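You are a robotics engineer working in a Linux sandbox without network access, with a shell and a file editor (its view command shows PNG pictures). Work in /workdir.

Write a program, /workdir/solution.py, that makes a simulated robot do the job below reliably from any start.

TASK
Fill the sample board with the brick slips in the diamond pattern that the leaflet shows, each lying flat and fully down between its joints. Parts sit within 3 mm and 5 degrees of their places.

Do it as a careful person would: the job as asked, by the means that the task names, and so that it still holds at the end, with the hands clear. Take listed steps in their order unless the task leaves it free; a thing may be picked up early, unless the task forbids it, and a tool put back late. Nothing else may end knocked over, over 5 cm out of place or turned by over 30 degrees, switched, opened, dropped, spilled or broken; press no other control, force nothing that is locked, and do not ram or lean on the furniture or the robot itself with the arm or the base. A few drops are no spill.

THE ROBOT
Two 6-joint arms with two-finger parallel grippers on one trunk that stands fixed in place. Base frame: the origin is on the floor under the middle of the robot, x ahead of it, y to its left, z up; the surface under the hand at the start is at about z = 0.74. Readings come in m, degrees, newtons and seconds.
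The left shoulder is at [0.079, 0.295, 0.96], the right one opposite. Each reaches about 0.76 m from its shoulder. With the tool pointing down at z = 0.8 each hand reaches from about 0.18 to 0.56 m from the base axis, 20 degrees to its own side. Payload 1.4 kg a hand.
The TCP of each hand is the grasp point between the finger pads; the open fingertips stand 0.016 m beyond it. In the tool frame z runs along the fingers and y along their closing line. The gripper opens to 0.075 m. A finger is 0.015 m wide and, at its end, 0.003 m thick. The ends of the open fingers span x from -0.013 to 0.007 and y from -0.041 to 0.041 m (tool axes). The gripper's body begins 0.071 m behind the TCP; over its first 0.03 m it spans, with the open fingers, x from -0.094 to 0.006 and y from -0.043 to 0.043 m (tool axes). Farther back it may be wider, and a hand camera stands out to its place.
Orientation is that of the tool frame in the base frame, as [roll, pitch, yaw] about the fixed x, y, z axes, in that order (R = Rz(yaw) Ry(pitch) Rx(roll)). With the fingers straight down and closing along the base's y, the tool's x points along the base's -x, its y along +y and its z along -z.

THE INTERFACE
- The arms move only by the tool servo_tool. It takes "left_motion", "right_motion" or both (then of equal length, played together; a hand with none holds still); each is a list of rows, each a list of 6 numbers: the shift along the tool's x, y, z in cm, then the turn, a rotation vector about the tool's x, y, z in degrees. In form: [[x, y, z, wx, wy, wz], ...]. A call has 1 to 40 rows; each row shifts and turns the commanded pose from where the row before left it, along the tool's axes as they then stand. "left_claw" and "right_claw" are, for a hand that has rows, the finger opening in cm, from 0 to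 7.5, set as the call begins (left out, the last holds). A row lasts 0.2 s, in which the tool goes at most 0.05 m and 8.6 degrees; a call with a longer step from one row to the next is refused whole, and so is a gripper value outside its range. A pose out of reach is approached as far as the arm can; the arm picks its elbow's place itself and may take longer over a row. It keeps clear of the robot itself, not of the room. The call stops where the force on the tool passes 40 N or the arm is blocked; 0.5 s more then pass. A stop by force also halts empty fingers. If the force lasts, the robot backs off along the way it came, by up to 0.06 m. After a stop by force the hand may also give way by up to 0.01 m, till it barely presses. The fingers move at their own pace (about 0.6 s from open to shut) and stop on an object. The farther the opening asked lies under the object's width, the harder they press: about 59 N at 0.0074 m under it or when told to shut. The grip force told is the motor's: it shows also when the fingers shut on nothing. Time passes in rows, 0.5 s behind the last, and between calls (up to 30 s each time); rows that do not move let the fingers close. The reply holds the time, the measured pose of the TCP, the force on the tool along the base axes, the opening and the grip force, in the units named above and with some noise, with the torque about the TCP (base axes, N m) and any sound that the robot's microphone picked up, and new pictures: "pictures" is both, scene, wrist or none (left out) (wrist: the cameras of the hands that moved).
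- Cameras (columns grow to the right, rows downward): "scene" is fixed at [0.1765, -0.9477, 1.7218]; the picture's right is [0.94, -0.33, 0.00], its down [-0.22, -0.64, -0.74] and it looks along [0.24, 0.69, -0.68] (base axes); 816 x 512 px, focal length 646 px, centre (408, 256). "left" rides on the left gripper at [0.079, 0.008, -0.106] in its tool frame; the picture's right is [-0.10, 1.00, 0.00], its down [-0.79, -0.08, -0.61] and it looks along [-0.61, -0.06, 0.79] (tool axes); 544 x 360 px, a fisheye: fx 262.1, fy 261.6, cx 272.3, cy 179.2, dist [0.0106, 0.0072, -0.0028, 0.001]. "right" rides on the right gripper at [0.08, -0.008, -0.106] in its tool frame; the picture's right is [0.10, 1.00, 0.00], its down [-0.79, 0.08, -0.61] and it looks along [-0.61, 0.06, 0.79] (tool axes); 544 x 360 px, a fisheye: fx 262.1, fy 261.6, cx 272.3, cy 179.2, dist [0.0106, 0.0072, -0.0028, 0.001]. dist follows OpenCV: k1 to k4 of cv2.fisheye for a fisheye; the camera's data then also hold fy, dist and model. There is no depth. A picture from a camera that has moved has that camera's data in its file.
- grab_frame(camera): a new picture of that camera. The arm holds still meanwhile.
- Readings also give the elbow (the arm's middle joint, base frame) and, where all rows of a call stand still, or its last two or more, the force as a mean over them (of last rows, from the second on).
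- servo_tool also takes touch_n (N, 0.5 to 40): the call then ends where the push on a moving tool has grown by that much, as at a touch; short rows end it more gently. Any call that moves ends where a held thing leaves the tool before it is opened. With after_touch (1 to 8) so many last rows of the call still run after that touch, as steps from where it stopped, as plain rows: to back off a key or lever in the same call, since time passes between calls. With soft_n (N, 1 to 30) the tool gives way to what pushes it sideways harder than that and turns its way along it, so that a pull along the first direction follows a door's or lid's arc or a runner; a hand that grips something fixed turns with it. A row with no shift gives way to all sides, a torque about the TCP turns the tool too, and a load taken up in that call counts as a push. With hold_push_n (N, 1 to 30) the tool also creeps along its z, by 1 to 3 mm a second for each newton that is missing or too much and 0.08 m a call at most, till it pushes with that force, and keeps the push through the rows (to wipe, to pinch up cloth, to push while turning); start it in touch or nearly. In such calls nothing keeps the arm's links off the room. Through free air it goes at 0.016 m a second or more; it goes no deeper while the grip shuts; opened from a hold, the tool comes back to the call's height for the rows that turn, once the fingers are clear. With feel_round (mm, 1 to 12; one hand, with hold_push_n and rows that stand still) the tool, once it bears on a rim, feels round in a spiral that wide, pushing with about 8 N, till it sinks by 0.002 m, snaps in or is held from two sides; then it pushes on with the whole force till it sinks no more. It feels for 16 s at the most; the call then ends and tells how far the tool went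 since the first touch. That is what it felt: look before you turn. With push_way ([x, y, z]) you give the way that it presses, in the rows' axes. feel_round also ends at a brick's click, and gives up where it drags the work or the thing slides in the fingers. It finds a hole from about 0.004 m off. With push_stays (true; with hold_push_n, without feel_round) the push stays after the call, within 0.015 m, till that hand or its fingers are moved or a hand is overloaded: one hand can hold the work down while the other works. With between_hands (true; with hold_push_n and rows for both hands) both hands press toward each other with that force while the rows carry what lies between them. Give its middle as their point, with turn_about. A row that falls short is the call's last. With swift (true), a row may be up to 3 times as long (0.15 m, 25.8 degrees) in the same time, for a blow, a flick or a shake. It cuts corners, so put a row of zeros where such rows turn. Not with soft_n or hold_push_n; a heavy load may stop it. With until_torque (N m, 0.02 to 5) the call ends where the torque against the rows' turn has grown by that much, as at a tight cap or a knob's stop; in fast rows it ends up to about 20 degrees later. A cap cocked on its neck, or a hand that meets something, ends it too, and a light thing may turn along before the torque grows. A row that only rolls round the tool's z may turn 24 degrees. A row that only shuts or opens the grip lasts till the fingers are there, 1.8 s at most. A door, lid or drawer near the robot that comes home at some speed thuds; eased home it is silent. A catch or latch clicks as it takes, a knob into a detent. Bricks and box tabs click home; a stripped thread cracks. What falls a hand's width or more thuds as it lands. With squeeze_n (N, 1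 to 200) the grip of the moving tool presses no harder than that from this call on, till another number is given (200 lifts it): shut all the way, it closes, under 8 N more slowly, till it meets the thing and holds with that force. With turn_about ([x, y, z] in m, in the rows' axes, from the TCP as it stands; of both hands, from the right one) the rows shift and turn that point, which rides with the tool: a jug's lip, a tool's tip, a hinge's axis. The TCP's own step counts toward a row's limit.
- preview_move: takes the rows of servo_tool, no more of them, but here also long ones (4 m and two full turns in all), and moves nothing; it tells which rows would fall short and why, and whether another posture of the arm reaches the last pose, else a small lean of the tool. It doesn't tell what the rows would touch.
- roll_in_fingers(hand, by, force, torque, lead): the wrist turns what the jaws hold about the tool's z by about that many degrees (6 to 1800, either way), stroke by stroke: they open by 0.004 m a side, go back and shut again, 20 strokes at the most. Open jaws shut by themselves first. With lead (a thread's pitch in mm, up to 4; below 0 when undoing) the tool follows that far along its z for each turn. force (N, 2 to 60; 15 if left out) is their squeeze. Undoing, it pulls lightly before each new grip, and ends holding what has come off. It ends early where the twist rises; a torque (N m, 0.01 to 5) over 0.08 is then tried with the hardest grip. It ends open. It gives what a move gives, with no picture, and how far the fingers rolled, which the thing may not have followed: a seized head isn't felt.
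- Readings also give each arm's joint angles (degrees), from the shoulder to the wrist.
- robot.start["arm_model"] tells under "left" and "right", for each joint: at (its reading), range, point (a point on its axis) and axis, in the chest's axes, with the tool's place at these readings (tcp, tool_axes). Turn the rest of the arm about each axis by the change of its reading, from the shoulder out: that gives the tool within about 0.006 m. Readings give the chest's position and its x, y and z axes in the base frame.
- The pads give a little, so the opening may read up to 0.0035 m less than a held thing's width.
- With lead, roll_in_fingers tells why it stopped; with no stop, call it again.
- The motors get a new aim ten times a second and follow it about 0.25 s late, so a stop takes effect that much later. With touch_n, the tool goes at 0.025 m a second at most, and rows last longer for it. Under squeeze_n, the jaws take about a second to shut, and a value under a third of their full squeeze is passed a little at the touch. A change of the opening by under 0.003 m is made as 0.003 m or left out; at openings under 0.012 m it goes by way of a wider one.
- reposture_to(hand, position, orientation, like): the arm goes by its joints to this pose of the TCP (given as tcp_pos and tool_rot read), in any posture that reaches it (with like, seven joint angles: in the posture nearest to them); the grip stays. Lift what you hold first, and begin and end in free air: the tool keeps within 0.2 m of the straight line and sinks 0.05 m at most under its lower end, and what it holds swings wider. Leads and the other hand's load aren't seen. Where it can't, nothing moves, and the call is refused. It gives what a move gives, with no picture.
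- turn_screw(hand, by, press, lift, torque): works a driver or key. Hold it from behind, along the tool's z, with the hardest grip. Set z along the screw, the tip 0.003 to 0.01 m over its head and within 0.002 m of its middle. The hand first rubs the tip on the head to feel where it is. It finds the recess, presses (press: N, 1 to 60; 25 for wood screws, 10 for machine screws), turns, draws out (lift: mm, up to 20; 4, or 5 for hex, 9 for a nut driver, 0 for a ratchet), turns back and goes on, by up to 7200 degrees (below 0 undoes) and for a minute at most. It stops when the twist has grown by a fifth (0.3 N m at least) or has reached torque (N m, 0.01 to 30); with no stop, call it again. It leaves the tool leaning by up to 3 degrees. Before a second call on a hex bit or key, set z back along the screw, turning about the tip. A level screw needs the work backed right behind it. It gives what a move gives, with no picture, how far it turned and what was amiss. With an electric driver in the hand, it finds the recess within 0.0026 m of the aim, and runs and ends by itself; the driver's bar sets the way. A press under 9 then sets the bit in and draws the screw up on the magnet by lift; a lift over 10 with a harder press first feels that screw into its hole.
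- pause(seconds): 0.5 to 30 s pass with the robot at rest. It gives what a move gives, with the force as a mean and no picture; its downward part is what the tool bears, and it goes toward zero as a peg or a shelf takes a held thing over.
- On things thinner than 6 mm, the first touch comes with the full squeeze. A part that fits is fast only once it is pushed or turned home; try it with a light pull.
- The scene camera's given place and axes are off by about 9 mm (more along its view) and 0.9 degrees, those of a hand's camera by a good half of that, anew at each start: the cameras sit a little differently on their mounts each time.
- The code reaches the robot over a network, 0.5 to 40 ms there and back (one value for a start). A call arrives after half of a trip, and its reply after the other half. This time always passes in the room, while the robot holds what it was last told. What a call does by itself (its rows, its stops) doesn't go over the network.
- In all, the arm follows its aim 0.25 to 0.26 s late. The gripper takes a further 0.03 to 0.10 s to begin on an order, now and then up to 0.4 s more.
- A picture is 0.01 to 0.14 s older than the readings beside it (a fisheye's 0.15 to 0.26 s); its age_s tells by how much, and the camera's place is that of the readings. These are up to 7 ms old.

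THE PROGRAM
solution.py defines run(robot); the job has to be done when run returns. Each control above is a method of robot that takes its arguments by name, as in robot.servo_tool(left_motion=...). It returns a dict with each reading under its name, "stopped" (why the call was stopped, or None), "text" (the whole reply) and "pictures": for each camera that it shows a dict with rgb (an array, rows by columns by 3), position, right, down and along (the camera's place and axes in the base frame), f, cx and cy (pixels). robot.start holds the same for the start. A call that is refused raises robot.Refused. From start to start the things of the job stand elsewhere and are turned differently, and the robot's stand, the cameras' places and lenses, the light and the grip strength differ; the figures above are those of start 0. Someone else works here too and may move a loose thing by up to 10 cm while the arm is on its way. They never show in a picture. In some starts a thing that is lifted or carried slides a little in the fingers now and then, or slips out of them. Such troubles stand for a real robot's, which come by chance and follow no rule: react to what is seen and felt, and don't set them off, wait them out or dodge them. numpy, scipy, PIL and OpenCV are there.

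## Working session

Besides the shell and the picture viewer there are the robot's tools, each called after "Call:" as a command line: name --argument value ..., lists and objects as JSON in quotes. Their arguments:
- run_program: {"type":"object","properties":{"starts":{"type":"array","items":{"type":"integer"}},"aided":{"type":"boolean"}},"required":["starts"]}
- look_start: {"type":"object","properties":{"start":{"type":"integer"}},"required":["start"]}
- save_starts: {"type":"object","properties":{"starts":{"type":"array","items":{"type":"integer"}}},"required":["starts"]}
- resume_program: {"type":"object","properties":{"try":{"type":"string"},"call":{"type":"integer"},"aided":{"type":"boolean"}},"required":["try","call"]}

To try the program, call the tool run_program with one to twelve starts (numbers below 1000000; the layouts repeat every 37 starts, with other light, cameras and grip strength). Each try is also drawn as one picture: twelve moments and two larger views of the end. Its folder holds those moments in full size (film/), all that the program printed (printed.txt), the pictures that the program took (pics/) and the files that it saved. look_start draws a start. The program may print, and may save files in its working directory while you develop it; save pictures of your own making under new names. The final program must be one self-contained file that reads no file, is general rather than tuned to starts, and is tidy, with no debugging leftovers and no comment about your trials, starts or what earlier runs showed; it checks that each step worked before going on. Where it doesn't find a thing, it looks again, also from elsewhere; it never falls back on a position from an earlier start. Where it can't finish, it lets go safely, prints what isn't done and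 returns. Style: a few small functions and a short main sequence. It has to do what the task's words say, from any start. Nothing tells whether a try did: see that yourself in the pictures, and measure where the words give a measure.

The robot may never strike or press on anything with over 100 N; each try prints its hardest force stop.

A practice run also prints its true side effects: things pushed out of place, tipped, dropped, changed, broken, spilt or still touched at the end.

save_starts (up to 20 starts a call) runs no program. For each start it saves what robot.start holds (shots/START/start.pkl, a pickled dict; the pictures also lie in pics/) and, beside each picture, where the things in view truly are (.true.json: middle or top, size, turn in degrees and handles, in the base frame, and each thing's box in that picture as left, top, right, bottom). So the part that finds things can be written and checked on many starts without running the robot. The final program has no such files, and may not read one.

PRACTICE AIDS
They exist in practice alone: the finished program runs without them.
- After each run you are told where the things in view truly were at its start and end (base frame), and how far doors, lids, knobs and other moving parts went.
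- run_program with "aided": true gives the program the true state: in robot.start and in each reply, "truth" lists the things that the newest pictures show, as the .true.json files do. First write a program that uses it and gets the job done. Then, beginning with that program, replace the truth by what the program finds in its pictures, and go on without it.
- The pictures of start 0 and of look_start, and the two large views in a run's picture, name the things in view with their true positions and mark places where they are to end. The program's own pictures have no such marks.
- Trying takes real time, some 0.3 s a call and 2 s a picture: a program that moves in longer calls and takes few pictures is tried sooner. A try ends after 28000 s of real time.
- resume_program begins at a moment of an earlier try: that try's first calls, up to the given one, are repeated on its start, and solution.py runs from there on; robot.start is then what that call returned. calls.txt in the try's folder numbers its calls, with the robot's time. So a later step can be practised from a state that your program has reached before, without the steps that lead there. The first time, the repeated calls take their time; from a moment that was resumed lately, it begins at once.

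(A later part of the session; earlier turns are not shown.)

```bash
cd /workdir && cat src/e_finding.py
```

```text
# ---------------------------------------------------------------- finding the board and the slips

TABLE = -0.022                              # the table's height in the board's frame
BOARD_BOX = (frame(EZ * TABLE), np.array([0.165, 0.18, -TABLE]))
GRID = 0.003
Slip = namedtuple("Slip", "kind pose")


def white_balance(view, camera, pockets):
    """The gains of red, green and blue that make the floors of the pockets grey."""
    floors = apply(invert(camera), [pocket.middle - EZ * POCKET_DEPTH for pocket in pockets])
    colours = view.lookup(cv2.blur(view.image, (7, 7)), floors[view.sees(floors)])
    return np.median(colours.mean(1, keepdims=True) / colours, 0)


def colour_maps(view):
    """For each kind, an image that is 1 where its colour shows, -1 where not, and 0 where nothing is seen."""
    logs = np.log(cv2.GaussianBlur(view.image, (0, 0), 0.8) + 4)
    tints = logs[..., :2] - logs[..., 1:]
    return {kind: (np.clip(2.3 - 2.3 * np.linalg.norm(tints - tint, axis=2) / TINT_SPREAD[kind], -1, 1)
                   * view.usable).astype(np.float32) for kind, tint in TINT.items()}


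def turned_grid(reach, yaw):
    """The coordinates of a square of grid cells, in axes that are turned by `yaw`."""
    steps = GRID * np.arange(-int(reach / GRID), int(reach / GRID) + 1)
    return np.stack(np.meshgrid(steps, steps, indexing="ij"), -1) @ frame(turn=EZ * yaw)[:2, :2]


def ridges(image):
    return cv2.GaussianBlur(image, (0, 0), 0.8) - cv2.GaussianBlur(image, (0, 0), 2.5)


def joint_pattern(pockets, yaw):
    cells = turned_grid(0.21, yaw)
    inside = (np.abs(cells) < (2.5 * COURSE + JOINT_TOP, 1.5 * STRETCH + JOINT_TOP)).all(2)
    for pocket in pockets:
        inside &= (np.abs(cells - pocket.middle[:2]) > pocket.cell - JOINT_TOP).any(2)
    return ridges(inside.astype(np.float32))


def board_guesses(view, camera, pockets):
    """Likely poses of the board in the camera's frame, for a camera that may be tipped unknowingly."""
    xs = ys = np.arange(-0.39, 0.39, GRID)
    patterns = {yaw: joint_pattern(pockets, yaw) for yaw in np.radians(np.arange(-18, 19, 3))}
    relief, guesses = np.log(view.image.mean(2) + 10), []
    for tip in itertools.product(np.radians([-7, -3.5, 0, 3.5, 7]), repeat=2):
        tipped = frame(camera[:3, 3], tip + (0,)) @ shifted(camera, -camera[:3, 3])
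        level = np.clip(ridges(view.rectify(relief, tipped, xs, ys, 0)), -0.1, 0.1)
        level *= cv2.erode(view.rectify(view.usable.astype(np.uint8), tipped, xs, ys, 0), np.ones((5, 5)))
        for yaw, pattern in patterns.items():
            _, score, _, (j, i) = cv2.minMaxLoc(cv2.filter2D(level, -1, pattern, borderType=cv2.BORDER_CONSTANT))
            guesses.append((score, invert(tipped) @ frame((xs[i], ys[j], 0), EZ * yaw)))
    return [pose for _, pose in sorted(guesses, key=lambda guess: -guess[0])[:4]]


def slip_boxes(slips, margin=-0.0005):
    return [(slip.pose, SIZE[slip.kind] + margin) for slip in slips]


def seated(pockets):
    return [Slip(pocket.kind, pocket.seat) for pocket in pockets if pocket.filled]


def fit_board(view, pose, doubt, pockets, loose):
    """Fit the board by its empty pockets and the slips that sit in the others."""
    def visible_edges(pose):
        rows = [pocket_edges(view, pose, pocket) for pocket in pockets if not pocket.filled]
        for slip in seated(pockets):
            edges = slip_edges(view, pose @ slip.pose, slip.kind, 0.007)
            turn = slip.pose[:3, :3].T
            edges = Edges(apply(slip.pose, edges.points), edges.along @ turn, edges.across @ turn, *edges[3:])
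            rows.append(some(edges, edges.points[:, 2] > 0.008))
        return in_sight(view, pose, edges_of(rows), slip_boxes(seated(pockets) + loose))

    first = align(view, pose, visible_edges, doubt)
    return align(view, first.pose, visible_edges, doubt_of(2, 0.7))


def fit_slip(view, camera, slip, doubt, others=()):
    """Fit a slip whose pose in the board's frame is roughly known; gives the slip and the fit."""
    def visible_edges(pose):
        boxes = [(invert(camera @ pose) @ box, half) for box, half in slip_boxes(others) + [BOARD_BOX]]
        return in_sight(view, pose, slip_edges(view, pose, slip.kind), boxes)

    fit = align(view, invert(camera) @ slip.pose, visible_edges, doubt)
    return Slip(slip.kind, camera @ fit.pose), fit


def face_points(slip, inset=0.004):
    """Points spread over a slip's face, in the board's frame."""
    x, y, z = SIZE[slip.kind] - (inset, inset, 0)
    return apply(slip.pose, list(itertools.product(np.linspace(-x, x, 9), np.linspace(-y, y, 5), [z])))


def colour_share(view, colours, camera, slip):
    """From 1 if the slip's whole face shows its colour to -1 if it shows another; 0 if it is hidden."""
    return view.lookup(colours[slip.kind], apply(invert(camera), face_points(slip))).mean()


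def share_shown(view, camera, slip, distance=0.44):
    """How much of a slip and its surround is in the picture; 0 if the camera is too far or too low."""
    sight = camera[:3, 3] - slip.pose[:3, 3]
    shown = view.sees(apply(invert(camera), face_points(slip, -0.004)))
    return shown.mean() * (np.linalg.norm(sight) < distance and unit(sight)[2] > 0.5)


def sides_seen(fit):
    """On how many of a slip's four sides edges were found; 0 if too many of all its edges were not."""
    level = fit.edges.along[:, 2] == 0
    sides = [fit.found & level & (fit.edges.across[:, axis] == sign) for axis in (0, 1) for sign in (-1, 1)]
    return sum(side.sum() >= 4 for side in sides) * (support(fit) > 0.58)


def evenness(view, camera, slip):
    """The share of a slip's face that is as bright at the rim as a little farther in."""
    rim, inner = (view.lookup(view.image, apply(invert(camera), face_points(slip, inset))).sum(1) + 10
                  for inset in (0.002, 0.009))
    return (np.abs(np.log(rim / inner)) < 0.15).mean()


def footprint_pattern(kind, yaw):
    outside = (np.abs(turned_grid(0.066, yaw)) - SIZE[kind][:2]).max(2)
    inside, ring = outside < -0.001, (outside > 0.001) & (outside < 0.008)
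    return (inside / inside.sum() - 0.5 * ring / ring.sum()).astype(np.float32)


def slip_guesses(view, colours, camera, floor):
    """Slips that would explain the colours if they lay flat at this height, with a score for each."""
    xs, ys = (camera[axis, 3] + np.arange(-0.33, 0.33, GRID) for axis in (0, 1))
    yaws = np.radians(np.arange(0, 180, 7.5))
    for kind, half in SIZE.items():
        ground = np.minimum(*(view.rectify(colours[kind], camera, xs, ys, floor + z) for z in (0.012, 2 * half[2])))
        scores = np.array([cv2.filter2D(ground, -1, footprint_pattern(kind, yaw)) for yaw in yaws])
        best = scores.max(0)
        for i, j in np.argwhere((best > 0.6) & (best == cv2.dilate(best, np.ones((11, 11))))):
            guess = Slip(kind, frame((xs[i], ys[j], floor + half[2]), EZ * yaws[scores[:, i, j].argmax()]))
            yield best[i, j], guess
            if kind == "half":
                yield best[i, j], Slip(kind, guess.pose @ frame(turn=EZ * 90 * DEG))


def touches(points, boxes):
    return any((np.abs(apply(invert(pose), points)) < half).all(1).any() for pose, half in boxes)


def overlap(one, other):
    """Whether two slips would take up the same room."""
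    return any(touches(face_points(a, 0.012) - 0.01 * a.pose[:3, 2], slip_boxes([b]))
               for a, b in ((one, other), (other, one)))


def on_board(slip):
    return (np.abs(face_points(slip, 0)[:, :2]) < BOARD_BOX[1][:2]).all(1).any()


def lies_home(view, camera, pocket, slips):
    """Whether the right slip is seen to lie flat and fully down in a pocket."""
    home, others = Slip(pocket.kind, pocket.seat), [slip for slip in slips if slip.pose is not pocket.seat]
    if share_shown(view, camera, home, 0.28) < 0.7:
        return False
    (slip, fit), (tipped, tipped_fit) = (fit_slip(view, camera, home, doubt, others)
                                         for doubt in (doubt_of(0.5, 0.4), doubt_of(4, (8, 5, 3))))
    if support(tipped_fit) > support(fit) + 0.04:
        slip, fit = tipped, tipped_fit
    off = face_points(slip, 0) - face_points(home, 0)
    trace("CHECK", pocket.kind, pocket.course, pocket.middle[1], sides_seen(fit), support(fit), fit is tipped_fit, np.abs(off[:, :2]).max() * 1000, off[:, 2].max() * 1000)
    return sides_seen(fit) == 4 and np.abs(off[:, :2]).max() < 0.003 and off[:, 2].max() < 0.006


def find_slips(view, camera, placed, strays):
    """The loose slips in good view: those flat on the table and, if asked, strays that lie anyhow on the board."""
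    colours, found = colour_maps(view), []
    searches = [(TABLE, doubt_of((4, 4, 1.5), (0.6, 0.6, 6)))]
    searches += [(floor, doubt_of(5, (12, 7, 6))) for floor in (-0.008, 0.004) if strays]
    for floor, doubt in searches:
        for score, guess in slip_guesses(view, colours, camera, floor):
            sides, shown = (3, 0.6) if floor == TABLE and (guess.kind != "half" or score > 1.35) else (4, 0.8)
            if share_shown(view, camera, guess) < shown or not (floor == TABLE or on_board(guess)):
                continue
            slip, fit = fit_slip(view, camera, guess, doubt, placed)
            if sides_seen(fit) >= sides:
                score += 2 * support(fit) + 2 * evenness(view, camera, slip) + 0.004 * fit.found.sum()
                found.append((score + 0.1 * (floor == TABLE), slip))
    slips = []
    for _, slip in sorted(found, key=lambda pair: -pair[0]):
        face = face_points(slip, 0.008)
        beyond = face + 0.2 * (face - camera[:3, 3])
        rivals = slips + [other for other in placed if TINT[other.kind] == TINT[slip.kind]]
        hidden = behind_boxes(camera[:3, 3], beyond, slip_boxes(rivals)).mean()
        if hidden < 0.6 and not any(overlap(slip, other) for other in slips):
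            slips.append(slip)
    return slips
```

```bash
cd /workdir && cat src/f_arm.py src/g_plan.py
```

```text
# ---------------------------------------------------------------- an arm that learns its errors

BOARD_GUESS = np.array([0.4, 0.0, 0.762])
# What may be off, and what changes from look to look: six joints, the camera's mount, the board's pose.
ERROR_SPREAD = np.r_[np.radians([1, 1.5, 1.5, 4, 4, 4]), [0.003] * 3, [0.6 * DEG] * 3, 0.2, 0.2, 0.01, [0.4 * DEG] * 2, 0.3]
JITTER = np.r_[[0.15 * DEG] * 6, [0.0004] * 3, [0.05 * DEG] * 3, np.zeros(6)]
# How far each joint trails its command, and how much farther for each metre that the arm is stretched out.
FRICTION, FRICTION_BY_REACH = np.radians([[0.11, 0.05, 0.24, 0.15, 0.14, 0.13], [0, 1.45, 0, 0, 0, 0]])
STIFFNESS = np.array([80, 80, 80, 10, 10, 10])      # N m for each radian that a joint gives way
STILL = [[0.0] * 6]
HOVER = 0.05
STAND_FRONT, STAND_TOP = 0.167, 0.878       # the robot keeps its hands out of the stand that it is built on


class Arm(Chain):
    """An arm in the board's frame."""

    def __init__(self, robot, side):
        super().__init__(robot.start, side)
        self.robot, self.side, self.sign = robot, side, 1 if side == "left" else -1
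        self.mount = invert(read_pose(robot.start, side)) @ View(robot.start["pictures"][side]).read_pose
        self.errors, self.lasting, self.doubt = np.zeros(18), np.zeros(18), np.diag(ERROR_SPREAD ** 2)
        self.aim, self.sag, self.slack = self.zero, np.zeros(6), np.zeros(6)
        self.balance, self.in_step = 1.0, True
        self.failed = []                    # poses of the hand from which a move has not worked
        self.note(robot.start)

    def note(self, reply):
        self.reply, self.opening = reply, reply[self.side + "_grip_width"]
        coarse = np.radians(reply[self.side + "_joint angles"])[JOINTS]
        fine = self.solve(read_pose(reply, self.side), coarse)
        self.joints = coarse if fine is None else fine

    def board(self, errors=None):
        """The board's pose in the base frame."""
        return shifted(twisted((self.errors if errors is None else errors)[12:]), BOARD_GUESS)

    def camera(self, joints=None, errors=None):
        joints, errors = self.joints if joints is None else joints, self.errors if errors is None else errors
        return invert(self.board(errors)) @ self.tool(joints + errors[:6]) @ self.mount @ twisted(errors[6:12])

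    def hand(self, joints=None):
        """The true pose of the TCP."""
        return self.camera(joints) @ invert(self.mount)

    def joints_for(self, hand, near=None):
        """The joint readings at which the TCP truly has this pose; None if there are none."""
        offsets = self.errors[:6]
        tool = self.board() @ hand @ self.mount @ invert(self.mount @ twisted(self.errors[6:12]))
        joints = self.solve(tool, None if near is None else near + offsets)
        return None if joints is None else joints - offsets

    def expected_board(self, errors):
        """The board's pose in the camera's frame, and how it changes with each error."""
        camera = self.camera(errors=errors)
        slopes = [twist(camera @ invert(self.camera(errors=errors + 1e-6 * e))) / 1e-6 for e in np.eye(18)]
        return invert(camera), np.array(slopes).T

    def board_doubt(self):
        slopes = self.expected_board(self.errors)[1]
        return slopes @ (self.doubt + np.diag(JITTER ** 2)) @ slopes.T

    def learn(self, fit):
        """Take a sight of the board into the errors, as an iterated Kalman filter does."""
        pose, slopes = self.expected_board(self.lasting)
        miss = twist(invert(pose) @ fit.pose)
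        surprise = miss @ np.linalg.solve(self.board_doubt() + fit.cov, miss) / 6
        jitter = np.diag(JITTER ** 2) * max(1, surprise)
        doubt = self.doubt + 0.04 * jitter
        total = doubt + jitter
        for _ in range(4):
            pose, slopes = self.expected_board(self.errors)
            weights = slopes.T @ np.linalg.inv(slopes @ total @ slopes.T + fit.cov)
            news = weights @ (twist(invert(pose) @ fit.pose) + slopes @ (self.errors - self.lasting))
            self.errors = self.lasting + total @ news
        self.lasting = self.lasting + doubt @ news
        doubt = doubt - doubt @ weights @ slopes @ doubt
        self.doubt = (doubt + doubt.T) / 2

    def picture(self):
        return self.robot.grab_frame(camera=self.side)["pictures"][self.side]

    def fit_fingers(self):
        """Find where the camera truly sits by the fingers' outline; tells whether that was seen."""
        view, outline = View(self.picture()), finger_outline(self.opening)
        fit = align(view, invert(self.mount), lambda pose: outline, doubt_of(6, 0.4))
        fit = align(view, fit.pose, lambda pose: outline, doubt_of(1.5, 0.3))
        if support(fit) > 0.7:
            self.mount = invert(fit.pose)
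        return support(fit) > 0.7

    def view(self):
        """A new picture, with the hand's own parts ruled out."""
        view = View(self.picture(), self.balance)
        view.cover([apply(invert(self.mount), solid) for solid in hand_solids(self.opening)])
        return view

    def strain(self, hand, opening, rise=0.04, least_bend=26):
        """How near a pose, and the way up from it, come to the arm's limits: 0 if at ease, inf if beyond them."""
        if np.linalg.norm(apply(self.board(), hand[:3, 3]) - self.points[1]) > 0.76:
            return np.inf
        raised = self.joints_for(shifted(hand, EZ * rise))
        joints = None if raised is None else self.joints_for(hand, raised)
        if joints is None:
            return np.inf
        room = np.minimum(joints - self.limits[0], self.limits[1] - joints) - 4 * DEG
        room[2] = min(raised[2], joints[2]) - least_bend * DEG
        points = apply(self.tool(joints), hand_points(opening))
        gap = np.maximum(points[:, 0] - STAND_FRONT, points[:, 2] - STAND_TOP).min()
        camera_gap = min(self.camera_gap(joints), self.camera_gap(raised)) - 0.069
        ease = np.r_[room / np.radians([8, 8, 20, 8, 8, 8]), gap / 0.006, camera_gap / 0.012]
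        failures = sum(alike(hand, failed, 0.015, 10) for failed in self.failed)
        return np.inf if ease.min() < 0 else np.clip(1 - ease, 0, 1).sum() + failures

    def call(self, control, **orders):
        """Make a move; tells whether it ran through."""
        try:
            self.note(control(**orders))
        except self.robot.Refused as refusal:
            print("A move was refused:", refusal)
            return False
        if self.reply["stopped"] or "out of reach" in self.reply["text"]:
            trace("STOPPED", self.reply["stopped"], [line for line in self.reply["text"].split("\n") if "of reach" in line])
            self.aim, self.in_step = self.joints, False
            return False
        return True

    def servo(self, rows, claw=None):
        """Play rows, in as many calls as they need; tells whether they ran through."""
        for first in range(0, len(rows), 40):
            orders = {self.side + "_motion": rows[first:first + 40]}
            if claw is not None:
                orders[self.side + "_claw"] = 100 * claw
            if not self.call(self.robot.servo_tool, **orders):
                return False
        return True

    def reposture(self, position, orientation, **posture):
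        """Go to a pose as it is read, which also makes the commanded pose known."""
        if self.call(self.robot.reposture_to, hand=self.side, position=position, orientation=orientation, **posture):
            self.aim, self.in_step = self.solve(pose_at(position, orientation), self.joints), True
            self.sag, self.slack = self.aim - self.joints, np.zeros(6)

    def get_in_step(self):
        """After a move that fell short, the commanded pose is only roughly known: command the present one."""
        for tries in range(4):
            if not self.in_step and tries:      # refused, as it is very near the robot's body: step away from that
                self.servo([[*((EX + EZ) @ self.tool(self.joints)[:3, :3]), 0, 0, 0]] + STILL)
                self.aim = self.joints + self.sag
            if not self.in_step:
                self.reposture(*(self.reply[self.side + key] for key in ("_tcp_pos", "_tool_rot")),
                               like=self.reply[self.side + "_joint angles"])

    def drive(self, path, step=0.01, claw=None, free=True):
        """Move through these joint angles, aiming past each by as much as weight and friction hold the joints back."""
        if any(goal is None for goal in path):
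            return False
        rows, joints = [], self.joints
        for goal in path:
            way = np.clip((goal - joints) / (0.08 * DEG), -1, 1)
            friction = FRICTION + FRICTION_BY_REACH * np.linalg.norm(self.tool(goal)[:2, 3] - self.points[0, :2])
            self.slack = self.slack + np.abs(way) * (np.sign(way) * friction - self.slack)
            lead = self.sag + self.slack
            start = joints + lead if not rows else self.aim
            rows = (rows or self.rows(self.aim, start, 0.01)) + self.rows(start, goal + lead, step)
            self.aim, joints = goal + lead, goal
        if not self.servo(rows + STILL * (1 if joints[2] > 55 * DEG else 5), claw):
            return False
        if free:
            sag = self.aim - self.joints - self.slack
            self.sag = sag / max(1, np.linalg.norm(self.jacobian(self.joints)[:3] @ sag) / 0.025, np.abs(sag).max() / (7 * DEG))
        return True

    def miss(self, hand):
        """How far the ends of a slip between the fingers are from where this pose has them; height counts less."""
        points = np.array([[-0.04, 0, 0.02], [0.04, 0, 0.02]])
        return np.linalg.norm((apply(self.hand(), points) - apply(hand, points)) * (1, 1, 0.4), axis=1).max()

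    def go(self, *hands, **manner):
        """Go a short way through these poses; tells whether nothing stopped the arm."""
        done = self.drive([self.joints_for(hand, self.joints) for hand in hands], **manner)
        trace("  go", m6(invert(frame(hands[-1][:3, 3])) @ self.hand() @ invert(shifted(hands[-1], -hands[-1][:3, 3]))), self.reply[self.side + "_ft_force"])
        return done

    def drag(self, hand, way):
        """Press down with the fingertips at a pose and go along a way, aiming off by as much as the joints give."""
        path, pull = [], 5 * unit(way)
        for share, force in [(0, -7 * EZ)] + [(share, pull - 7 * EZ) for share in np.linspace(0, 1, 6)]:
            joints, push = self.joints_for(shifted(hand, share * way - 0.003 * EZ), self.joints), force @ hand[:3, :3]
            if joints is not None:
                path.append(joints + np.r_[push, np.cross(EZ * TIP, push)] @ self.jacobian(joints) / STIFFNESS)
        self.drive(path, step=0.006, free=False)
        trace("DRAG", m6(invert(shifted(hand, way)) @ self.hand()), (self.hand()[:3, 3] - hand[:3, 3]) * 1000, way * 1000, self.reply[self.side + "_ft_force"])

    def close_in(self, hand, heights, within):
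        """Step down through these heights over a pose, correcting on the way; tells whether the last was met."""
        for i, height in enumerate(heights + heights[-1:] * 3):
            goal = shifted(hand, EZ * height)
            if not self.go(goal):
                return False
            if i + 1 >= len(heights) and self.miss(goal) < within:
                break
        return self.miss(goal) < 3 * within

    def cleared(self, joints, points, lowest):
        """These joint angles, changed so that points of the hand stay above a height and in front of the stand."""
        hand, read = self.hand(joints), apply(self.tool(joints), hand_points(self.opening))
        up = max(0, lowest - apply(hand, points)[:, 2].min())
        ahead = max([0, *(STAND_FRONT + 0.006 - read[read[:, 2] + up < STAND_TOP + 0.006, 0])])
        moved = self.joints_for(shifted(hand, (ahead, 0, up)), joints)
        return np.clip(joints if moved is None else moved, *(self.limits + [[3 * DEG], [-3 * DEG]]))

    def travel(self, hands, lowest, load=(), **manner):
        """Go a long way through poses, keeping the hand and the points of its load above a height."""
        points, goals = np.vstack([hand_points(self.opening), *load]), [self.joints_for(hand) for hand in hands]
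        for height in (lowest, lowest + 0.06) if goals[-1] is not None else ():
            self.get_in_step()
            path = [self.joints]
            for goal in (goal for goal in goals if goal is not None):
                path += list(np.linspace(path[-1], goal, 2 + int(np.abs(goal - path[-1]).max() / (12 * DEG)))[1:])
            path[:-1] = [self.cleared(joints, points, height) for joints in path[:-1]]
            if self.drive(path, step=0.035, **manner):
                return True
            if self.reply["stopped"]:
                break
        return False

    def rise(self):
        """Lift the hand, at first in the plane of its fingers; at the end of its reach, by the shoulder alone."""
        hand = self.hand()
        back = shifted(hand, 0.018 * unit(EZ - hand[2, 1] * hand[:3, 1]))
        path = [self.joints_for(pose, self.joints) for pose in (back, shifted(back, EZ * (HOVER - 0.018)))]
        if any(joints is None for joints in path):
            path = [self.joints - 5 * DEG * np.eye(6)[1]]
        return self.drive(path[:-1] + [self.cleared(path[-1], hand_points(self.opening), -1)])

    def claw(self, opening):
        return self.servo(STILL * 3, claw=opening)


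# ---------------------------------------------------------------- choosing grips and moves

# A slip to carry: how it lies in the hand, the hand's pose and opening to take it, and where it is to lie.
Carry = namedtuple("Carry", "arm slip hand opening held target")
# A slip to slide with the shut fingertips: the hand's pose on its face or, to push it, beside it, and the way to go.
Slide = namedtuple("Slide", "arm slip hand way push")
NO_MOVE = (np.inf, None)
LABEL = frame(EZ * FULL[2], EZ * 90 * DEG)  # where a slip is passed from one grip to another
SLIDING = (0.02, 22)                        # a slide makes do with less rise and a straighter elbow than a pick
ABOUT_TURN = frame(turn=EZ * np.pi)
TABLE_BOX = (frame(EZ * (TABLE - 0.106)), np.array([1, 1, 0.1]))
# All the room that the leaflet's easel may take up behind the board.
EASEL_BOX = (frame((0.19, 0, TABLE), EY * 27 * DEG) @ frame((0.1, 0, 0.14)), np.array([0.1, 0.28, 0.16]))


def downward(place, yaw, lean=0.0):
    """The hand with its fingertips on a place, leaning by so many degrees about its closing line."""
    return (frame(place, EZ * yaw * DEG) @ frame(turn=EX * np.pi) @ frame(turn=EY * lean * DEG)
            @ frame((-0.001, 0, -TIP)))


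def at_start(move):
    """Whether the hand is about where the move begins."""
    return alike(move.arm.hand(), shifted(move.hand, EZ * HOVER), 0.03, 30)


def cheapest(options):
    return min(options, key=lambda option: option[0], default=NO_MOVE)


def least_strain(arm, options, opening):
    """Of hand poses, each with a cost, the one for which that cost and the arm's strain are least."""
    best = NO_MOVE
    for cost, hand in sorted(options, key=lambda option: option[0]):
        if cost < best[0]:
            best = cheapest([best, (cost + arm.strain(hand, opening), hand)])
    return best


def span(held):
    """The width of a held slip between the fingers."""
    return 2 * np.abs(np.rint(held.pose[1, :3])) @ SIZE[held.kind]


def near_easel(hand, opening):
    points = apply(hand, hand_points(opening))
    return touches(points[points[:, 2] > 0.025], [EASEL_BOX])


def grips(kind):
    """The ways in which a slip may lie in the hand, each with a cost, the best first."""
    options = []
    for lean, depth, yaw in itertools.product((0, -12, 12, -24, 24, -33, 33), (0.013, 0.008), (0, 90)):
        if yaw == 0 or kind == "half":
            hand = downward(EZ * (SIZE[kind][2] - depth + 0.005 * abs(np.sin(lean * DEG))), yaw, lean)
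            options.append(((lean / 28) ** 2 + 1.5 * (depth < 0.01) + 0.2 * (yaw > 0), Slip(kind, invert(hand))))
    return sorted(options, key=lambda option: option[0])


def best_pick(arm, slip, held, obstacles):
    """The cost, pose and opening of the hand that takes a slip into this grip."""
    for extra, room in ((0, 0.016), (1, 0.007)):
        opening, options = span(held) + room, []
        for turn, tilt in itertools.product((np.eye(4), ABOUT_TURN), (0, -8, 8)):
            tilted = frame(EZ * TIP, EX * tilt * DEG) @ frame(-EZ * TIP)
            hand = slip.pose @ turn @ invert(held.pose) @ tilted
            if not touches(apply(hand, hand_points(opening)), obstacles) and not near_easel(hand, opening):
                options.append((extra + abs(tilt) / 8, hand))
        if options:
            return least_strain(arm, options, opening) + (opening,)
    return np.inf, None, None


def best_setting(arm, held, target):
    """The cost and pose of the hand that sets a held slip down: flat or, for reach, with one edge first."""
    options = []
    for turn, side, tilt in itertools.product((np.eye(4), ABOUT_TURN), (-1, 1), (0, 6, 12, 20, 28)):
        across = side * np.rint(held.pose[1, :3]) * (1, 1, 0)
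        low_edge = SIZE[held.kind] * (across - EZ)
        tipped = frame(low_edge, np.cross(EZ, across) * tilt * DEG) @ frame(-low_edge)
        hand = target @ turn @ tipped @ invert(held.pose)
        if apply(hand, hand_points(0.05)[72:])[:, 2].min() > 0.025:
            options.append((tilt / 8, hand))
    return least_strain(arm, options, span(held) + 0.007)


def obstacles_for(slip, slips):
    others = [other for other in slips if other is not slip]
    return slip_boxes(others, 0.0015) + [BOARD_BOX, TABLE_BOX]


def best_carry(arm, choices, target, slips):
    """The cheapest way for an arm to carry one of the slips, each with a cost, to a target."""
    best = NO_MOVE
    for grip_cost, held in grips(choices[0][1].kind):
        if grip_cost + cheapest(choices)[0] >= best[0]:
            break
        grip_cost += best_setting(arm, held, target)[0]
        for cost, slip in choices:
            if grip_cost + cost < best[0]:
                pick_cost, hand, opening = best_pick(arm, slip, held, obstacles_for(slip, slips))
                best = cheapest([best, (grip_cost + cost + pick_cost, Carry(arm, slip, hand, opening, held, target))])
    return best


def fingertip_holds(arm, slip):
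    """The best few poses in which an arm can set the shut fingertips on a slip's face, each with a cost."""
    out = (apply(arm.board(), slip.pose[:3, 3]) - arm.points[0]) @ arm.board()[:3, :3]
    yaw, options = np.degrees(np.arctan2(-out[1], -out[0])), []
    for spot in ((0, 0), (0.5, 0), (-0.5, 0), (0, 0.4), (0, -0.4)):
        place = apply(slip.pose, SIZE[slip.kind] * (*spot, 1))
        for lean, swing, roll in itertools.product((0, -15, 15, -25, 25, -35, 35, -40), (0, -35, 35), (0, -45, 45, -90, 90)):
            hand = downward(place, yaw + swing, lean) @ frame(EX * 0.005 * np.sign(lean) * (roll == 0), EZ * roll * DEG)
            if apply(hand, hand_points(0)[72:])[:, 2].min() > 0.012:
                cost = (lean / 28) ** 2 + (swing / 60) ** 2 + abs(roll) / 180 + any(spot) + near_easel(hand, 0)
                options.append((cost + arm.strain(hand, 0, *SLIDING), hand, place))
        if sum(option[0] < 1 for option in options) >= 3:
            break
    return [option for option in sorted(options, key=lambda option: option[0])[:8] if option[0] < np.inf]


def best_slide(arm, slip, way, holds):
    """The cost and move by which an arm slides a slip along a way, pressing well behind its leading edge."""
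    options, ahead = [], unit(way) @ slip.pose[:3, :3]
    for (cost, hand, place), back in itertools.product(holds, (0.008, 0.004, 0)):
        room = (SIZE[slip.kind] - np.sign(ahead) * apply(invert(slip.pose), place)) / (np.abs(ahead) + 1e-9)
        start = shifted(hand, -back * unit(way))
        if arm.strain(start, 0, *SLIDING) < np.inf:
            options.append((cost + (max(0, 0.033 - room[:2].min() - back) / 0.008) ** 2, shifted(start, way)))
    cost, hand = least_strain(arm, options, 0)
    return NO_MOVE if cost == np.inf else (cost, Slide(arm, slip, shifted(hand, -way), way, False))


def best_nudge(arm, slip, pocket):
    """The cost and move that push a slip off the joint it rests on; once it is down, the fingertips pass over it."""
    off = pocket.middle - slip.pose[:3, 3] + 0.06 * slip.pose[:3, 2]
    axis = np.abs(off[:2]).argmax()
    ahead = np.sign(off[axis]) * np.eye(3)[axis]
    rear = (face_points(slip, 0) @ ahead).min() - 0.004
    way, options = ahead * (pocket.middle @ ahead - pocket.cell[axis] + 0.014 - rear), []
    for yaw, lean, tilt in itertools.product(range(0, 360, 45), (0, -15, 15, -30, 30), (0, -12, 12, -24, 24, 36)):
        hand = frame(slip.pose[:3, 3], EY * tilt * DEG) @ downward(np.zeros(3), yaw, lean)
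        points = apply(hand, hand_points(0))
        tips = points[points[:, 2] < points[:, 2].min() + 0.009]
        hand = shifted(hand, ahead * (rear - (tips @ ahead).max()) + EZ * (0.0135 - tips[:, 2].min()))
        if apply(hand, hand_points(0)[72:])[:, 2].min() > 0.025 and not near_easel(hand, 0):
            options.append(((lean / 28) ** 2 + (tilt / 20) ** 2 + 0.5 * (yaw % 90 > 0), hand))
    cost, hand = least_strain(arm, options, 0)
    return NO_MOVE if cost == np.inf else (cost, Slide(arm, slip, hand, way, True))


def best_fetch(arm, slip, slips):
    """The cheapest slide over the table that brings a slip to where the arm can take it."""
    best, held, obstacles = NO_MOVE, grips(slip.kind)[0][1], obstacles_for(slip, slips)
    holds = fingertip_holds(arm, slip)
    for length, angle in itertools.product((0.05, 0.08, 0.11, 0.15), np.radians(np.arange(0, 360, 22.5))):
        way, cost = length * np.array([np.cos(angle), np.sin(angle), 0]), 10 * length + cheapest(holds)[0]
        stages = [Slip(slip.kind, shifted(slip.pose, share * way)) for share in (0.4, 0.7, 1, 1.15)]
        cost += sum(touches(face_points(stage, -0.003) - EZ * 0.01, obstacles) for stage in stages)
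        if cost < best[0] and not on_board(stages[-1]) and abs(stages[-1].pose[1, 3]) < 0.52:
            cost += best_pick(arm, stages[2], held, obstacles)[0] + min(1, best_pick(arm, stages[1], held, obstacles)[0])
            if cost < best[0]:
                slide_cost, slide = best_slide(arm, slip, way, holds)
                best = cheapest([best, (cost + slide_cost - cheapest(holds)[0], slide)])
    return best


def best_gaze(arm, point, distance):
    """The hand's pose from which the camera looks down on a point, past the shut fingers."""
    sight = unit(np.array([-0.3, 0, 1]))
    options = []
    for yaw, lean, slant in itertools.product((90, -90, 135, -135, 180), (17, 0), (0, 15, 30, -20)):
        hand = frame(turn=-EY * slant * DEG) @ downward(np.zeros(3), yaw, lean)
        hand = shifted(hand, point - apply(hand, arm.mount[:3, 3] + distance * sight))
        if not near_easel(hand, 0):
            options.append((3 * (1 + (hand[:3, :3] @ sight)[2]) + 0.1 * (yaw != 90 * arm.sign), hand))
    return least_strain(arm, options, 0)[1]
```

```bash
cd /workdir && cat src/h_job.py; echo ------; cat exp/rec.py exp/drop.py exp/off.py; cat odd.sh tr.sh mkr.py
```

```text
# ---------------------------------------------------------------- the job

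PARK, PARK_YAW = (0.24, 0.55, 0.95), 150
STROKE = 0.065                              # a slip is slid no farther than this before it is looked at again
NUDGE = 0.012                               # a slip this near its pocket is slid into it


class Job:
    """What is known of the board and the slips, and the skills that change it."""

    def __init__(self, robot):
        self.arms = [Arm(robot, side) for side in ("left", "right")]
        self.pockets = sorted(leaflet_pockets(), key=lambda pocket: (pocket.course, abs(pocket.middle[1])))
        # The loose slips, those in the last picture, and those that don't show from where the hand starts for them.
        self.loose, self.fresh, self.hidden = [], [], []
        self.working = None

    def slips(self):
        return self.loose + seated(self.pockets)

    def unfilled(self):
        return [pocket for pocket in self.pockets if not pocket.filled]

    def arms_by_turn(self):
        return sorted(self.arms, key=lambda arm: arm is not self.working)

    def headroom(self):
        """The height at which things pass safely over all slips."""
        return max([0.01] + [face_points(slip, 0)[:, 2].max() for slip in self.loose]) + 0.018

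    def use(self, arm):
        """Take the other arm out of this one's way."""
        other, self.working = self.working, arm
        if other not in (None, arm):
            park = invert(other.board()) @ downward(np.multiply(PARK, (1, other.sign, 1)), other.sign * PARK_YAW)
            other.travel([park], self.headroom() + 0.02)
            self.fresh = []

    def visit(self, arm, hand, opening=0.075):
        """Bring an empty hand to a pose."""
        self.use(arm)
        if arm.hand()[2, 3] < 0.03:
            arm.rise()
        return arm.travel([hand], self.headroom() + 0.01, claw=opening)

    def track(self, arm, view):
        """Correct the arm's errors by the board in its picture, if that is seen well; gives the camera's pose."""
        for more_doubt, least_support, least_found in ((0, 0.62, 50), (doubt_of(10, 2), 0.72, 100)):
            fit = fit_board(view, invert(arm.camera()), arm.board_doubt() + more_doubt, self.pockets, self.loose)
            trace("board" if least_found == 50 else "WIDE", support(fit), len(fit.found), m6(arm.camera() @ fit.pose))
            if support(fit) > least_support and fit.found.sum() > least_found:
                arm.learn(fit)
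                break
            if len(fit.found) < 100:
                break
        return arm.camera()

    def find_board(self, arm):
        """Find the board, and learn the arm's errors by seeing it from several sides."""
        for place in ((-0.02, 0.04, 0.16), (0.06, 0.0, 0.19), (-0.08, 0.1, 0.19)):
            self.visit(arm, downward(np.multiply(place, (1, arm.sign, 1)), arm.sign * 90))
            fingers_seen, view = arm.fit_fingers(), arm.view()
            fits = [fit_board(view, guess, doubt_of(6, 2.5), self.pockets, [])
                    for guess in board_guesses(view, arm.camera(), self.pockets)]
            fit = max(fits, key=lambda fit: fit.found.sum())
            trace("first", fingers_seen, support(fit), len(fit.found))
            if fingers_seen and support(fit) > 0.75 and fit.found.sum() > 150:
                arm.learn(fit)
                arm.balance = white_balance(view, arm.camera(), self.pockets)
                break
        else:
            return False
        for place, yaw in (((-0.04, 0.03, 0.1), 180), ((0, 0.16, 0.1), 100)):
            self.visit(arm, downward(np.multiply(place, (1, arm.sign, 1)), arm.sign * yaw))
            self.track(arm, arm.view())
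        return True

    def scan(self, arm, strays=False):
        """Bring the list of loose slips up to date by a new picture."""
        view = arm.view()
        camera, colours = self.track(arm, view), colour_maps(view)
        for pocket in self.unfilled():
            home = Slip(pocket.kind, pocket.seat)
            if colour_share(view, colours, camera, home) > 0.6 and lies_home(view, camera, pocket, seated(self.pockets)):
                pocket.filled = True
                self.loose = [slip for slip in self.loose if not overlap(slip, home)]
        strays = strays or any(on_board(slip) for slip in self.loose)
        self.fresh = find_slips(view, camera, seated(self.pockets), strays)
        self.loose = self.fresh + [slip for slip in self.loose if not any(overlap(slip, new) for new in self.fresh)
                                   and colour_share(view, colours, camera, slip) > -0.2]
        trace("scan", len(self.loose), [(s.kind, *m6(s.pose).round().astype(int).tolist()) for s in self.fresh])

    def gaze(self, arm, point, distance=0.25, strays=True):
        """Look for slips round a point, if the arm can get a view of it."""
        hand = best_gaze(arm, np.array(point), distance)
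        if hand is not None:
            self.visit(arm, hand, 0)
            self.scan(arm, strays)

    def search(self):
        """Look over the whole of the table that the arms reach."""
        trace("SEARCH")
        for arm in self.arms_by_turn():
            for x, y in itertools.product((-0.1, 0.05, 0.2), (0.08, 0.26, 0.44)):
                self.gaze(arm, (x, arm.sign * y, TABLE), strays=y < 0.3)

    def choose(self, pocket):
        """The next move toward filling a pocket, or None."""
        slips, choices = self.slips(), []
        for slip in self.loose:
            if slip.kind == pocket.kind:
                sighted = any(slip is new for new in self.fresh)
                choices.append((-2 * slip.pose[0, 3] - 3 * on_board(slip) - 0.3 * sighted, slip))
        if not choices:
            return None
        for _, slip in choices:
            way = (pocket.middle - slip.pose[:3, 3]) * (1, 1, 0)
            if np.linalg.norm(way) < NUDGE and abs(slip.pose[1, 0]) > np.cos(6 * DEG) and pocket.nudges < 3:
                cost, move = cheapest([best_nudge(arm, slip, pocket) for arm in self.arms_by_turn()])
                if move is None:
                    cost, move = cheapest([best_slide(arm, slip, way, fingertip_holds(arm, slip)) for arm in self.arms])
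                trace("CHOSE nudge", cost, way * 1000, move and (move.push, move.way * 1000))
                if move is not None:
                    return move
        best = cheapest([best_carry(arm, choices, pocket.seat, slips) for arm in self.arms_by_turn()])
        for extra, target in ((2.5, pocket.seat), (4, LABEL)):
            for arm in self.arms if extra < best[0] else ():
                off_label = [choice for choice in choices if np.linalg.norm(choice[1].pose[:2, 3]) > 0.02]
                if target is LABEL and off_label:
                    cost, move = best_carry(arm, off_label, LABEL, slips)
                    best = cheapest([best, (extra + cost, move)])
                reach = min(cost + best_setting(arm, held, target)[0] for cost, held in grips(pocket.kind)[:10])
                for _, slip in off_label:
                    if extra + reach < best[0] and arm.sign * slip.pose[1, 3] > 0:
                        cost, move = best_fetch(arm, slip, slips)
                        best = cheapest([best, (extra + reach + cost + 2 * (target is LABEL), move)])
        trace("CHOSE", pocket.kind, pocket.course, best[0], best[1] and (type(best[1]).__name__, getattr(best[1], "target", 0) is LABEL, best[1].arm.side, m6(best[1].slip.pose)))
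        return best[1] if best[0] < np.inf else None

    def sighted(self, move):
        """Whether the move's slip has just been seen by its arm and, if possible, from where the move begins."""
        return (move.arm is self.working and any(move.slip is slip for slip in self.fresh)
                and (isinstance(move, Slide) or at_start(move) or any(overlap(move.slip, slip) for slip in self.hidden)))

    def sight(self, move):
        """Look at the move's slip from where the move begins or, if it does not show there, from aside."""
        if isinstance(move, Carry):
            self.visit(move.arm, shifted(move.hand, EZ * HOVER), move.opening)
            self.scan(move.arm)
            if any(overlap(move.slip, slip) for slip in self.fresh):
                return
            self.hidden.append(move.slip)
        trace("ASIDE")
        self.take_off_list(move.slip)
        self.gaze(move.arm, move.slip.pose[:3, 3], 0.22)

    def take_off_list(self, slip):
        self.loose, self.fresh = [other for other in self.loose if other is not slip], []

    def regard(self, arm, held):
        """How the slip lies in the hand by a new picture, or None if it is gone; also tracks the board."""
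        view = arm.view()
        if abs(arm.opening - span(held)) > 0.004:
            trace("GONE")
            return None
        guess, turn = Slip(held.kind, arm.hand() @ held.pose), np.kron(np.eye(2), held.pose[:3, :3])
        fit, slid = (fit_slip(view, arm.camera(), guess, turn.T @ doubt_of(*spread) @ turn)[1]
                     for spread in (((3, 1, 1.5), (3, 2, 1)), ((10, 1, 5), (3, 12, 1))))
        if support(slid) > support(fit) + 0.1:
            fit = slid
        trace("held", fit is slid, support(fit), len(fit.found), m6(invert(held.pose) @ arm.mount @ fit.pose))
        view.cover([apply(fit.pose, corners(SIZE[held.kind]))])
        self.track(arm, view)
        return Slip(held.kind, arm.mount @ fit.pose) if support(fit) > 0.6 else held

    def pick(self, move):
        """Take the slip and lift it; gives how it lies in the hand, or None."""
        arm = move.arm
        if not at_start(move):
            self.visit(arm, shifted(move.hand, EZ * HOVER), move.opening)
        arm.go(shifted(move.hand, EZ * 0.03), claw=move.opening, step=0.02)
        if arm.close_in(move.hand, [0.024, 0.019], 0.002) and arm.go(move.hand, free=False) and arm.miss(move.hand) < 0.004:
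            arm.claw(0)
            trace("width", arm.opening, arm.reply[arm.side + "_grip_force"])
            if abs(arm.opening - span(move.held)) < 0.004:
                self.take_off_list(move.slip)
                arm.rise()
                return self.regard(arm, move.held)
            arm.claw(move.opening)
        trace("NOPICK")
        arm.failed.append(move.hand)
        return None

    def bring(self, arm, held, hand):
        """Carry the held slip to above this pose of the hand, coming in from the side rather than over laid slips."""
        load, start = apply(held.pose, corners(SIZE[held.kind])), arm.hand()[:3, 3]
        way = [shifted(hand, EZ * (self.headroom() - apply(hand, load)[:, 2].min()))]
        if start[0] > hand[0, 3] and abs(start[1]) > 0.22:
            way.insert(0, shifted(way[0], EY * (np.sign(start[1]) * 0.24 - hand[1, 3])))
        return arm.travel(way, self.headroom(), [load])

    def lower(self, arm, held, hand):
        """Lower the slip till the fingertips reach the joints, a tilted one against its joint; tells whether it sank."""
        rest = shifted(hand, EZ * max(0, -apply(hand, hand_points(span(held)))[:, 2].min()))
        low_side = unit((hand @ held.pose)[:3, 2] * (1, 1, 0))
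        arm.go(shifted(rest, 0.004 * (low_side - EZ)), step=0.004, free=False)
        load = apply(held.pose, corners(SIZE[held.kind]))
        trace("DOWN", (apply(arm.hand(), load) - apply(rest, load))[:, 2].max() * 1000, 0, low_side)
        return (apply(arm.hand(), load) - apply(rest, load))[:, 2].max() < 0.0055

    def set_down(self, arm, held, target):
        """Bring the held slip onto its target, again if it catches on a joint; tells whether it may be let go."""
        for attempt in range(3):
            _, hand = best_setting(arm, held, target)
            if hand is None or not self.bring(arm, held, hand):
                trace("NOSETTING", hand is None)
                return False
            goal = hand @ held.pose
            trace("setting", np.degrees(np.arccos(min(1, goal[2, 2]))), m6(held.pose))
            for heights, within in (([0.026, 0.021, 0.018], 0.003), ([0.015, 0.013], 0.0009)):
                held = self.regard(arm, held)
                if held is None:
                    return False
                hand = goal @ invert(held.pose)
                arm.close_in(hand, heights, within)
            trace("off" if arm.miss(shifted(hand, EZ * 0.013)) < 0.005 else "MISSED", m6(invert(goal) @ arm.hand() @ held.pose))
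            if arm.miss(shifted(hand, EZ * 0.013)) < 0.005 and (self.lower(arm, held, hand) or attempt == 2):
                return True
        return False

    def carry(self, move, pocket):
        arm = move.arm
        held = self.pick(move)
        done = held is not None and self.set_down(arm, held, move.target)
        if not done and arm.opening > 0.01 and held is not None:
            arm.travel([shifted(move.hand, EZ * HOVER)], self.headroom() + 0.02)
            arm.go(shifted(move.hand, EZ * 0.004), free=False)
        arm.claw(span(move.held) + 0.007)
        arm.rise()
        if done and move.target is pocket.seat:
            pocket.filled = True
            pocket.filled = pocket in self.confirm(arm, [pocket])

    def slide(self, move, pocket):
        """Push a slip with the shut fingertips, or press on it and drag it."""
        arm = move.arm
        self.visit(arm, shifted(move.hand, EZ * HOVER), 0)
        arm.go(shifted(move.hand, EZ * 0.02), step=0.02)
        if move.push and arm.close_in(move.hand, [0.012, 0.002], 0.0015):
            arm.go(move.hand, shifted(move.hand, move.way), step=0.003, free=False)
        elif not move.push and arm.close_in(move.hand, [0.012], 0.002):
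            arm.drag(move.hand, min(np.linalg.norm(move.way) + 0.008, STROKE) * unit(move.way))
        arm.rise()
        arm.failed.append(move.hand)
        pocket.nudges += on_board(move.slip)

    def confirm(self, arm, pockets):
        """Those of the pockets that a new picture shows to be rightly filled."""
        view = arm.view()
        camera = self.track(arm, view)
        return [pocket for pocket in pockets if lies_home(view, camera, pocket, seated(self.pockets))]

    def count(self, kind):
        return sum(slip.kind == kind for slip in self.slips())

    def make(self, move, pocket):
        """Make a move; unless it filled the pocket, look back along its way till the slip is found again."""
        count = self.count(pocket.kind)
        (self.carry if isinstance(move, Carry) else self.slide)(move, pocket)
        self.take_off_list(move.slip)
        start, end = move.slip.pose[:2, 3], move.arm.hand()[:2, 3]
        for share, distance in ((1, 0.24), (0.65, 0.27), (0.3, 0.25), (0, 0.3)):
            if self.count(pocket.kind) < count:
                self.gaze(move.arm, (*(start + share * (end - start)), 0), distance)

    def fill(self, pocket):
        """Make moves till the pocket is filled, searching once if none can be made."""
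        searched = False
        for _ in range(20):
            move = None if pocket.filled else self.choose(pocket)
            if move is None and (searched or pocket.filled):
                return
            if move is None:
                searched = True
                self.search()
            elif not self.sighted(move):
                self.sight(move)
            else:
                self.make(move, pocket)

    def inspect(self):
        """Look at all filled pockets again; those that pass in no view count as unfilled."""
        trace("INSPECT")
        doubted = [pocket for pocket in self.pockets if pocket.filled]
        for arm in self.arms_by_turn():
            for pocket in [pocket for pocket in doubted if arm.sign * pocket.middle[1] > -0.06]:
                hand = best_gaze(arm, pocket.middle, 0.22) if pocket in doubted else None
                if hand is not None:
                    self.visit(arm, hand, 0)
                    passed = self.confirm(arm, doubted)
                    doubted = [other for other in doubted if other not in passed]
        for pocket in doubted:
            pocket.filled = False
        for pocket in doubted:
            trace("DOUBTED", pocket.kind, pocket.course, pocket.middle[1])
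            self.gaze(self.arms[int(pocket.middle[1] < 0)], pocket.middle)


def run(robot):
    job = Job(robot)
    for arm in job.arms:
        arm.reposture([PARK[0], arm.sign * PARK[1], PARK[2]], [180, 0, arm.sign * PARK_YAW])
    for arm in job.arms[::-1]:
        if not job.find_board(arm):
            print("Not done: the sample board was not found.")
            return
        for x in (-0.1, 0.02, 0.14):
            job.gaze(arm, (x, arm.sign * 0.39, TABLE), 0.33, strays=False)
    for _ in range(3):
        for pocket in job.unfilled():
            job.fill(pocket)
        job.inspect()
        if not job.unfilled():
            break
    job.use(None)
    for pocket in job.unfilled():
        print(f"Not done: no {pocket.kind} slip lies at y = {pocket.middle[1]:.3f} m in course {pocket.course + 1}.")
------

import pickle as _pk
np.set_printoptions(precision=1,suppress=True,linewidth=200,sign=' ')
_T=[];_LOG=[]
def m6(T):
    t=twist(T);return np.r_[t[:3]*1e3,t[3:]/DEG]
def trace(*a):
    _T.append('%3d '%len(_LOG)+' '.join('%.3f'%x if isinstance(x,float) else str(x) for x in a))
class _Rec:
    def __init__(s,r):s._r=r;s.start=r.start;s.Refused=r.Refused;_LOG.append(('start',{},s._slim(r.start)))
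    def _slim(s,r):
        r=dict(r);r['pictures']={c:{k:v for k,v in p.items() if k!='rgb'} for c,p in (r.get('pictures') or {}).items()};return r
    def __getattr__(s,n):
        def f(**k):
            try:r=getattr(s._r,n)(**k)
            except s._r.Refused as e:_LOG.append((n,k,{'refused':str(e)}));raise
            _LOG.append((n,k,s._slim(r)));return r
        return f
_run=run
def run(robot):
    import time;t0=time.process_time()
    try:_run(_Rec(robot))
    finally:
        trace('cpu',time.process_time()-t0)
        _pk.dump(_LOG,open('log.pkl','wb'));open('trace.txt','w').write('\n'.join(_T)+'\n')
_ST=[];_track=Job.track
def _tr(self,arm,view):
    pre=dict(cam0=arm.camera(),doubt=arm.board_doubt())
    ok=_track(self,arm,view);import sys;fr=sys._getframe(1)
    _ST.append(dict(pre,i=len(_LOG),side=arm.side,cam=arm.camera(),mount=arm.mount,opening=arm.opening,balance=arm.balance,filled=[p.filled for p in self.pockets],loose=[tuple(s) for s in self.loose],who=fr.f_code.co_name,board=arm.board(),errors=arm.errors,
       held=tuple(fr.f_locals['held']) if fr.f_locals.get('held') else None,pocket=self.pockets.index(fr.f_locals['pocket']) if 'pocket' in fr.f_locals else None))
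    return ok
Job.track=_tr
_run2=run
def run(robot):
    try:_run2(robot)
    finally:_pk.dump(_ST,open('st.pkl','wb'))

_rng=np.random.default_rng(SEED);_travel=Arm.travel;_servo=Arm.servo;_D=dict(on=False,n=0,last=False)
def _tv(self,hands,lowest,load=(),**k):
    _D['on']=bool(len(load)) and _D['n']<NDROP and _rng.random()<(.4 if _D['last'] else PDROP)
    if len(load):_D['last']=_D['on']
    return _travel(self,hands,lowest,load,**k)
def _sv(self,rows,claw=None):
    if not _D['on']:return _servo(self,rows,claw)
    _D['on']=False;_D['n']+=1
    P=[self.hand()]
    for r in rows:P.append(P[-1]@frame(np.array(r[:3])/100,np.radians(r[3:])))
    want=_rng.uniform(.1,.24);k=[i for i,p in enumerate(P) if abs(p[1,3])<want]
    k=max(2,min(len(rows)-3,k[0] if k else len(rows)-4))
    _servo(self,rows[:k]);trace('DROP',m6(self.hand())[:3]);_servo(self,rows[k:k+1],.075)
    self.aim=self.joints;self.in_step=False
    return False
Arm.travel=_tv;Arm.servo=_sv
_carry=Job.carry
def _cr(self,move,pocket):
    _sd=self.set_down
    def sd(arm,held,target):
        ok=_sd(arm,held,target)
        if not ok and arm.opening>.07:arm.rise();arm.claw(0)
        return ok
    self.set_down=sd
    try:_carry(self,move,pocket)
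    finally:del self.set_down
Job.carry=_cr

_rng2=np.random.default_rng(OSEED);_sd0=Job.set_down;_seen=set()
def _sd(self,arm,held,target):
    key=tuple(target[:2,3].round(3))
    if target is not LABEL and key not in _seen and _rng2.random()<POFF:
        m=_rng2.integers(5);a,b=_rng2.choice([-1,1],2)*_rng2.uniform(.0035,.0065,2)
        d=[(a,0,0),(a,0,0),(0,b,0),(a,b,0),(a/2,0,0)][m];yaw=b/.005*4*(m==4)
        trace('OFFSET',np.array(d)*1e3,yaw);target=shifted(target,d)@frame(turn=EZ*yaw*DEG)
    _seen.add(key)
    return _sd0(self,arm,held,target)
Job.set_down=_sd
#!/bin/bash
for r in "$@"; do echo "== $r"; /workdir/tr.sh $r 0 9999 170 | awk '/STOPPED|MISSED|WIDE|OFFSET|GONE|NOPICK|NOSETTING|SEARCH|ASIDE|DOUBTED|INSPECT|nudge|Slide|DROP|DRAG|cpu|True, .[lr]|inf/ || (/DOWN/ && ($3>4 || $4>0))'; done
#!/bin/bash
grep -v "^ *[0-9]* \(  go\|board\|width\|setting\|held\)" /workdir/runs/$1/trace.txt | sed 's/array//g; s/  */ /g' | awk -v a=${2:-0} -v b=${3:-9999} '$1>=a && $1<=b' | cut -c1-${4:-150}
"mkr.py run idx exp.py : solution.py that restores the job's state as of log index idx and calls exp(job,robot)"
import sys,base64,zlib,subprocess
subprocess.run('./build.sh')
from dbg import *
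p,i,e=sys.argv[1],int(sys.argv[2]),sys.argv[3]
S=states(p);L=pickle.load(open(rundir(p)+'/log.pkl','rb'));st=dict(L[0][2]);st.pop('truth',None)
arms={side:{k:[s for s in S if s['side']==side and s['i']<=i][-1][k] for k in('errors','mount','balance')} for side in('left','right')}
nxt=[s for s in S if s['i']>i][0];last=[s for s in S if s['i']<=i][-1]
blob=base64.b64encode(zlib.compress(pickle.dumps((st,arms,nxt['filled'],nxt['loose'],last['side'])))).decode()
open('solution.py','w').write(open('lib.py').read()+'''
def run(robot):
    import pickle,base64,zlib
    st,arms,filled,loose,side=pickle.loads(zlib.decompress(base64.b64decode("%s")))
    for p in st['pictures'].values():p['rgb']=np.zeros((360,544,3),np.uint8)
    now=robot.start;robot.start=st;job=Job(robot)
    for a in job.arms:
        vars(a).update(arms[a.side]);a.lasting=a.errors.copy();a.doubt=a.doubt*.02;a.note(now);a.aim=a.joints;a.in_step=False
        if a.side==side:job.working=a
    for p,f in zip(job.pockets,filled):p.filled=f
    job.loose=[Slip(*s) for s in loose]
    exp(job,robot)
'''%blob+open(e).read()+open('exp/rec.py').read())
```

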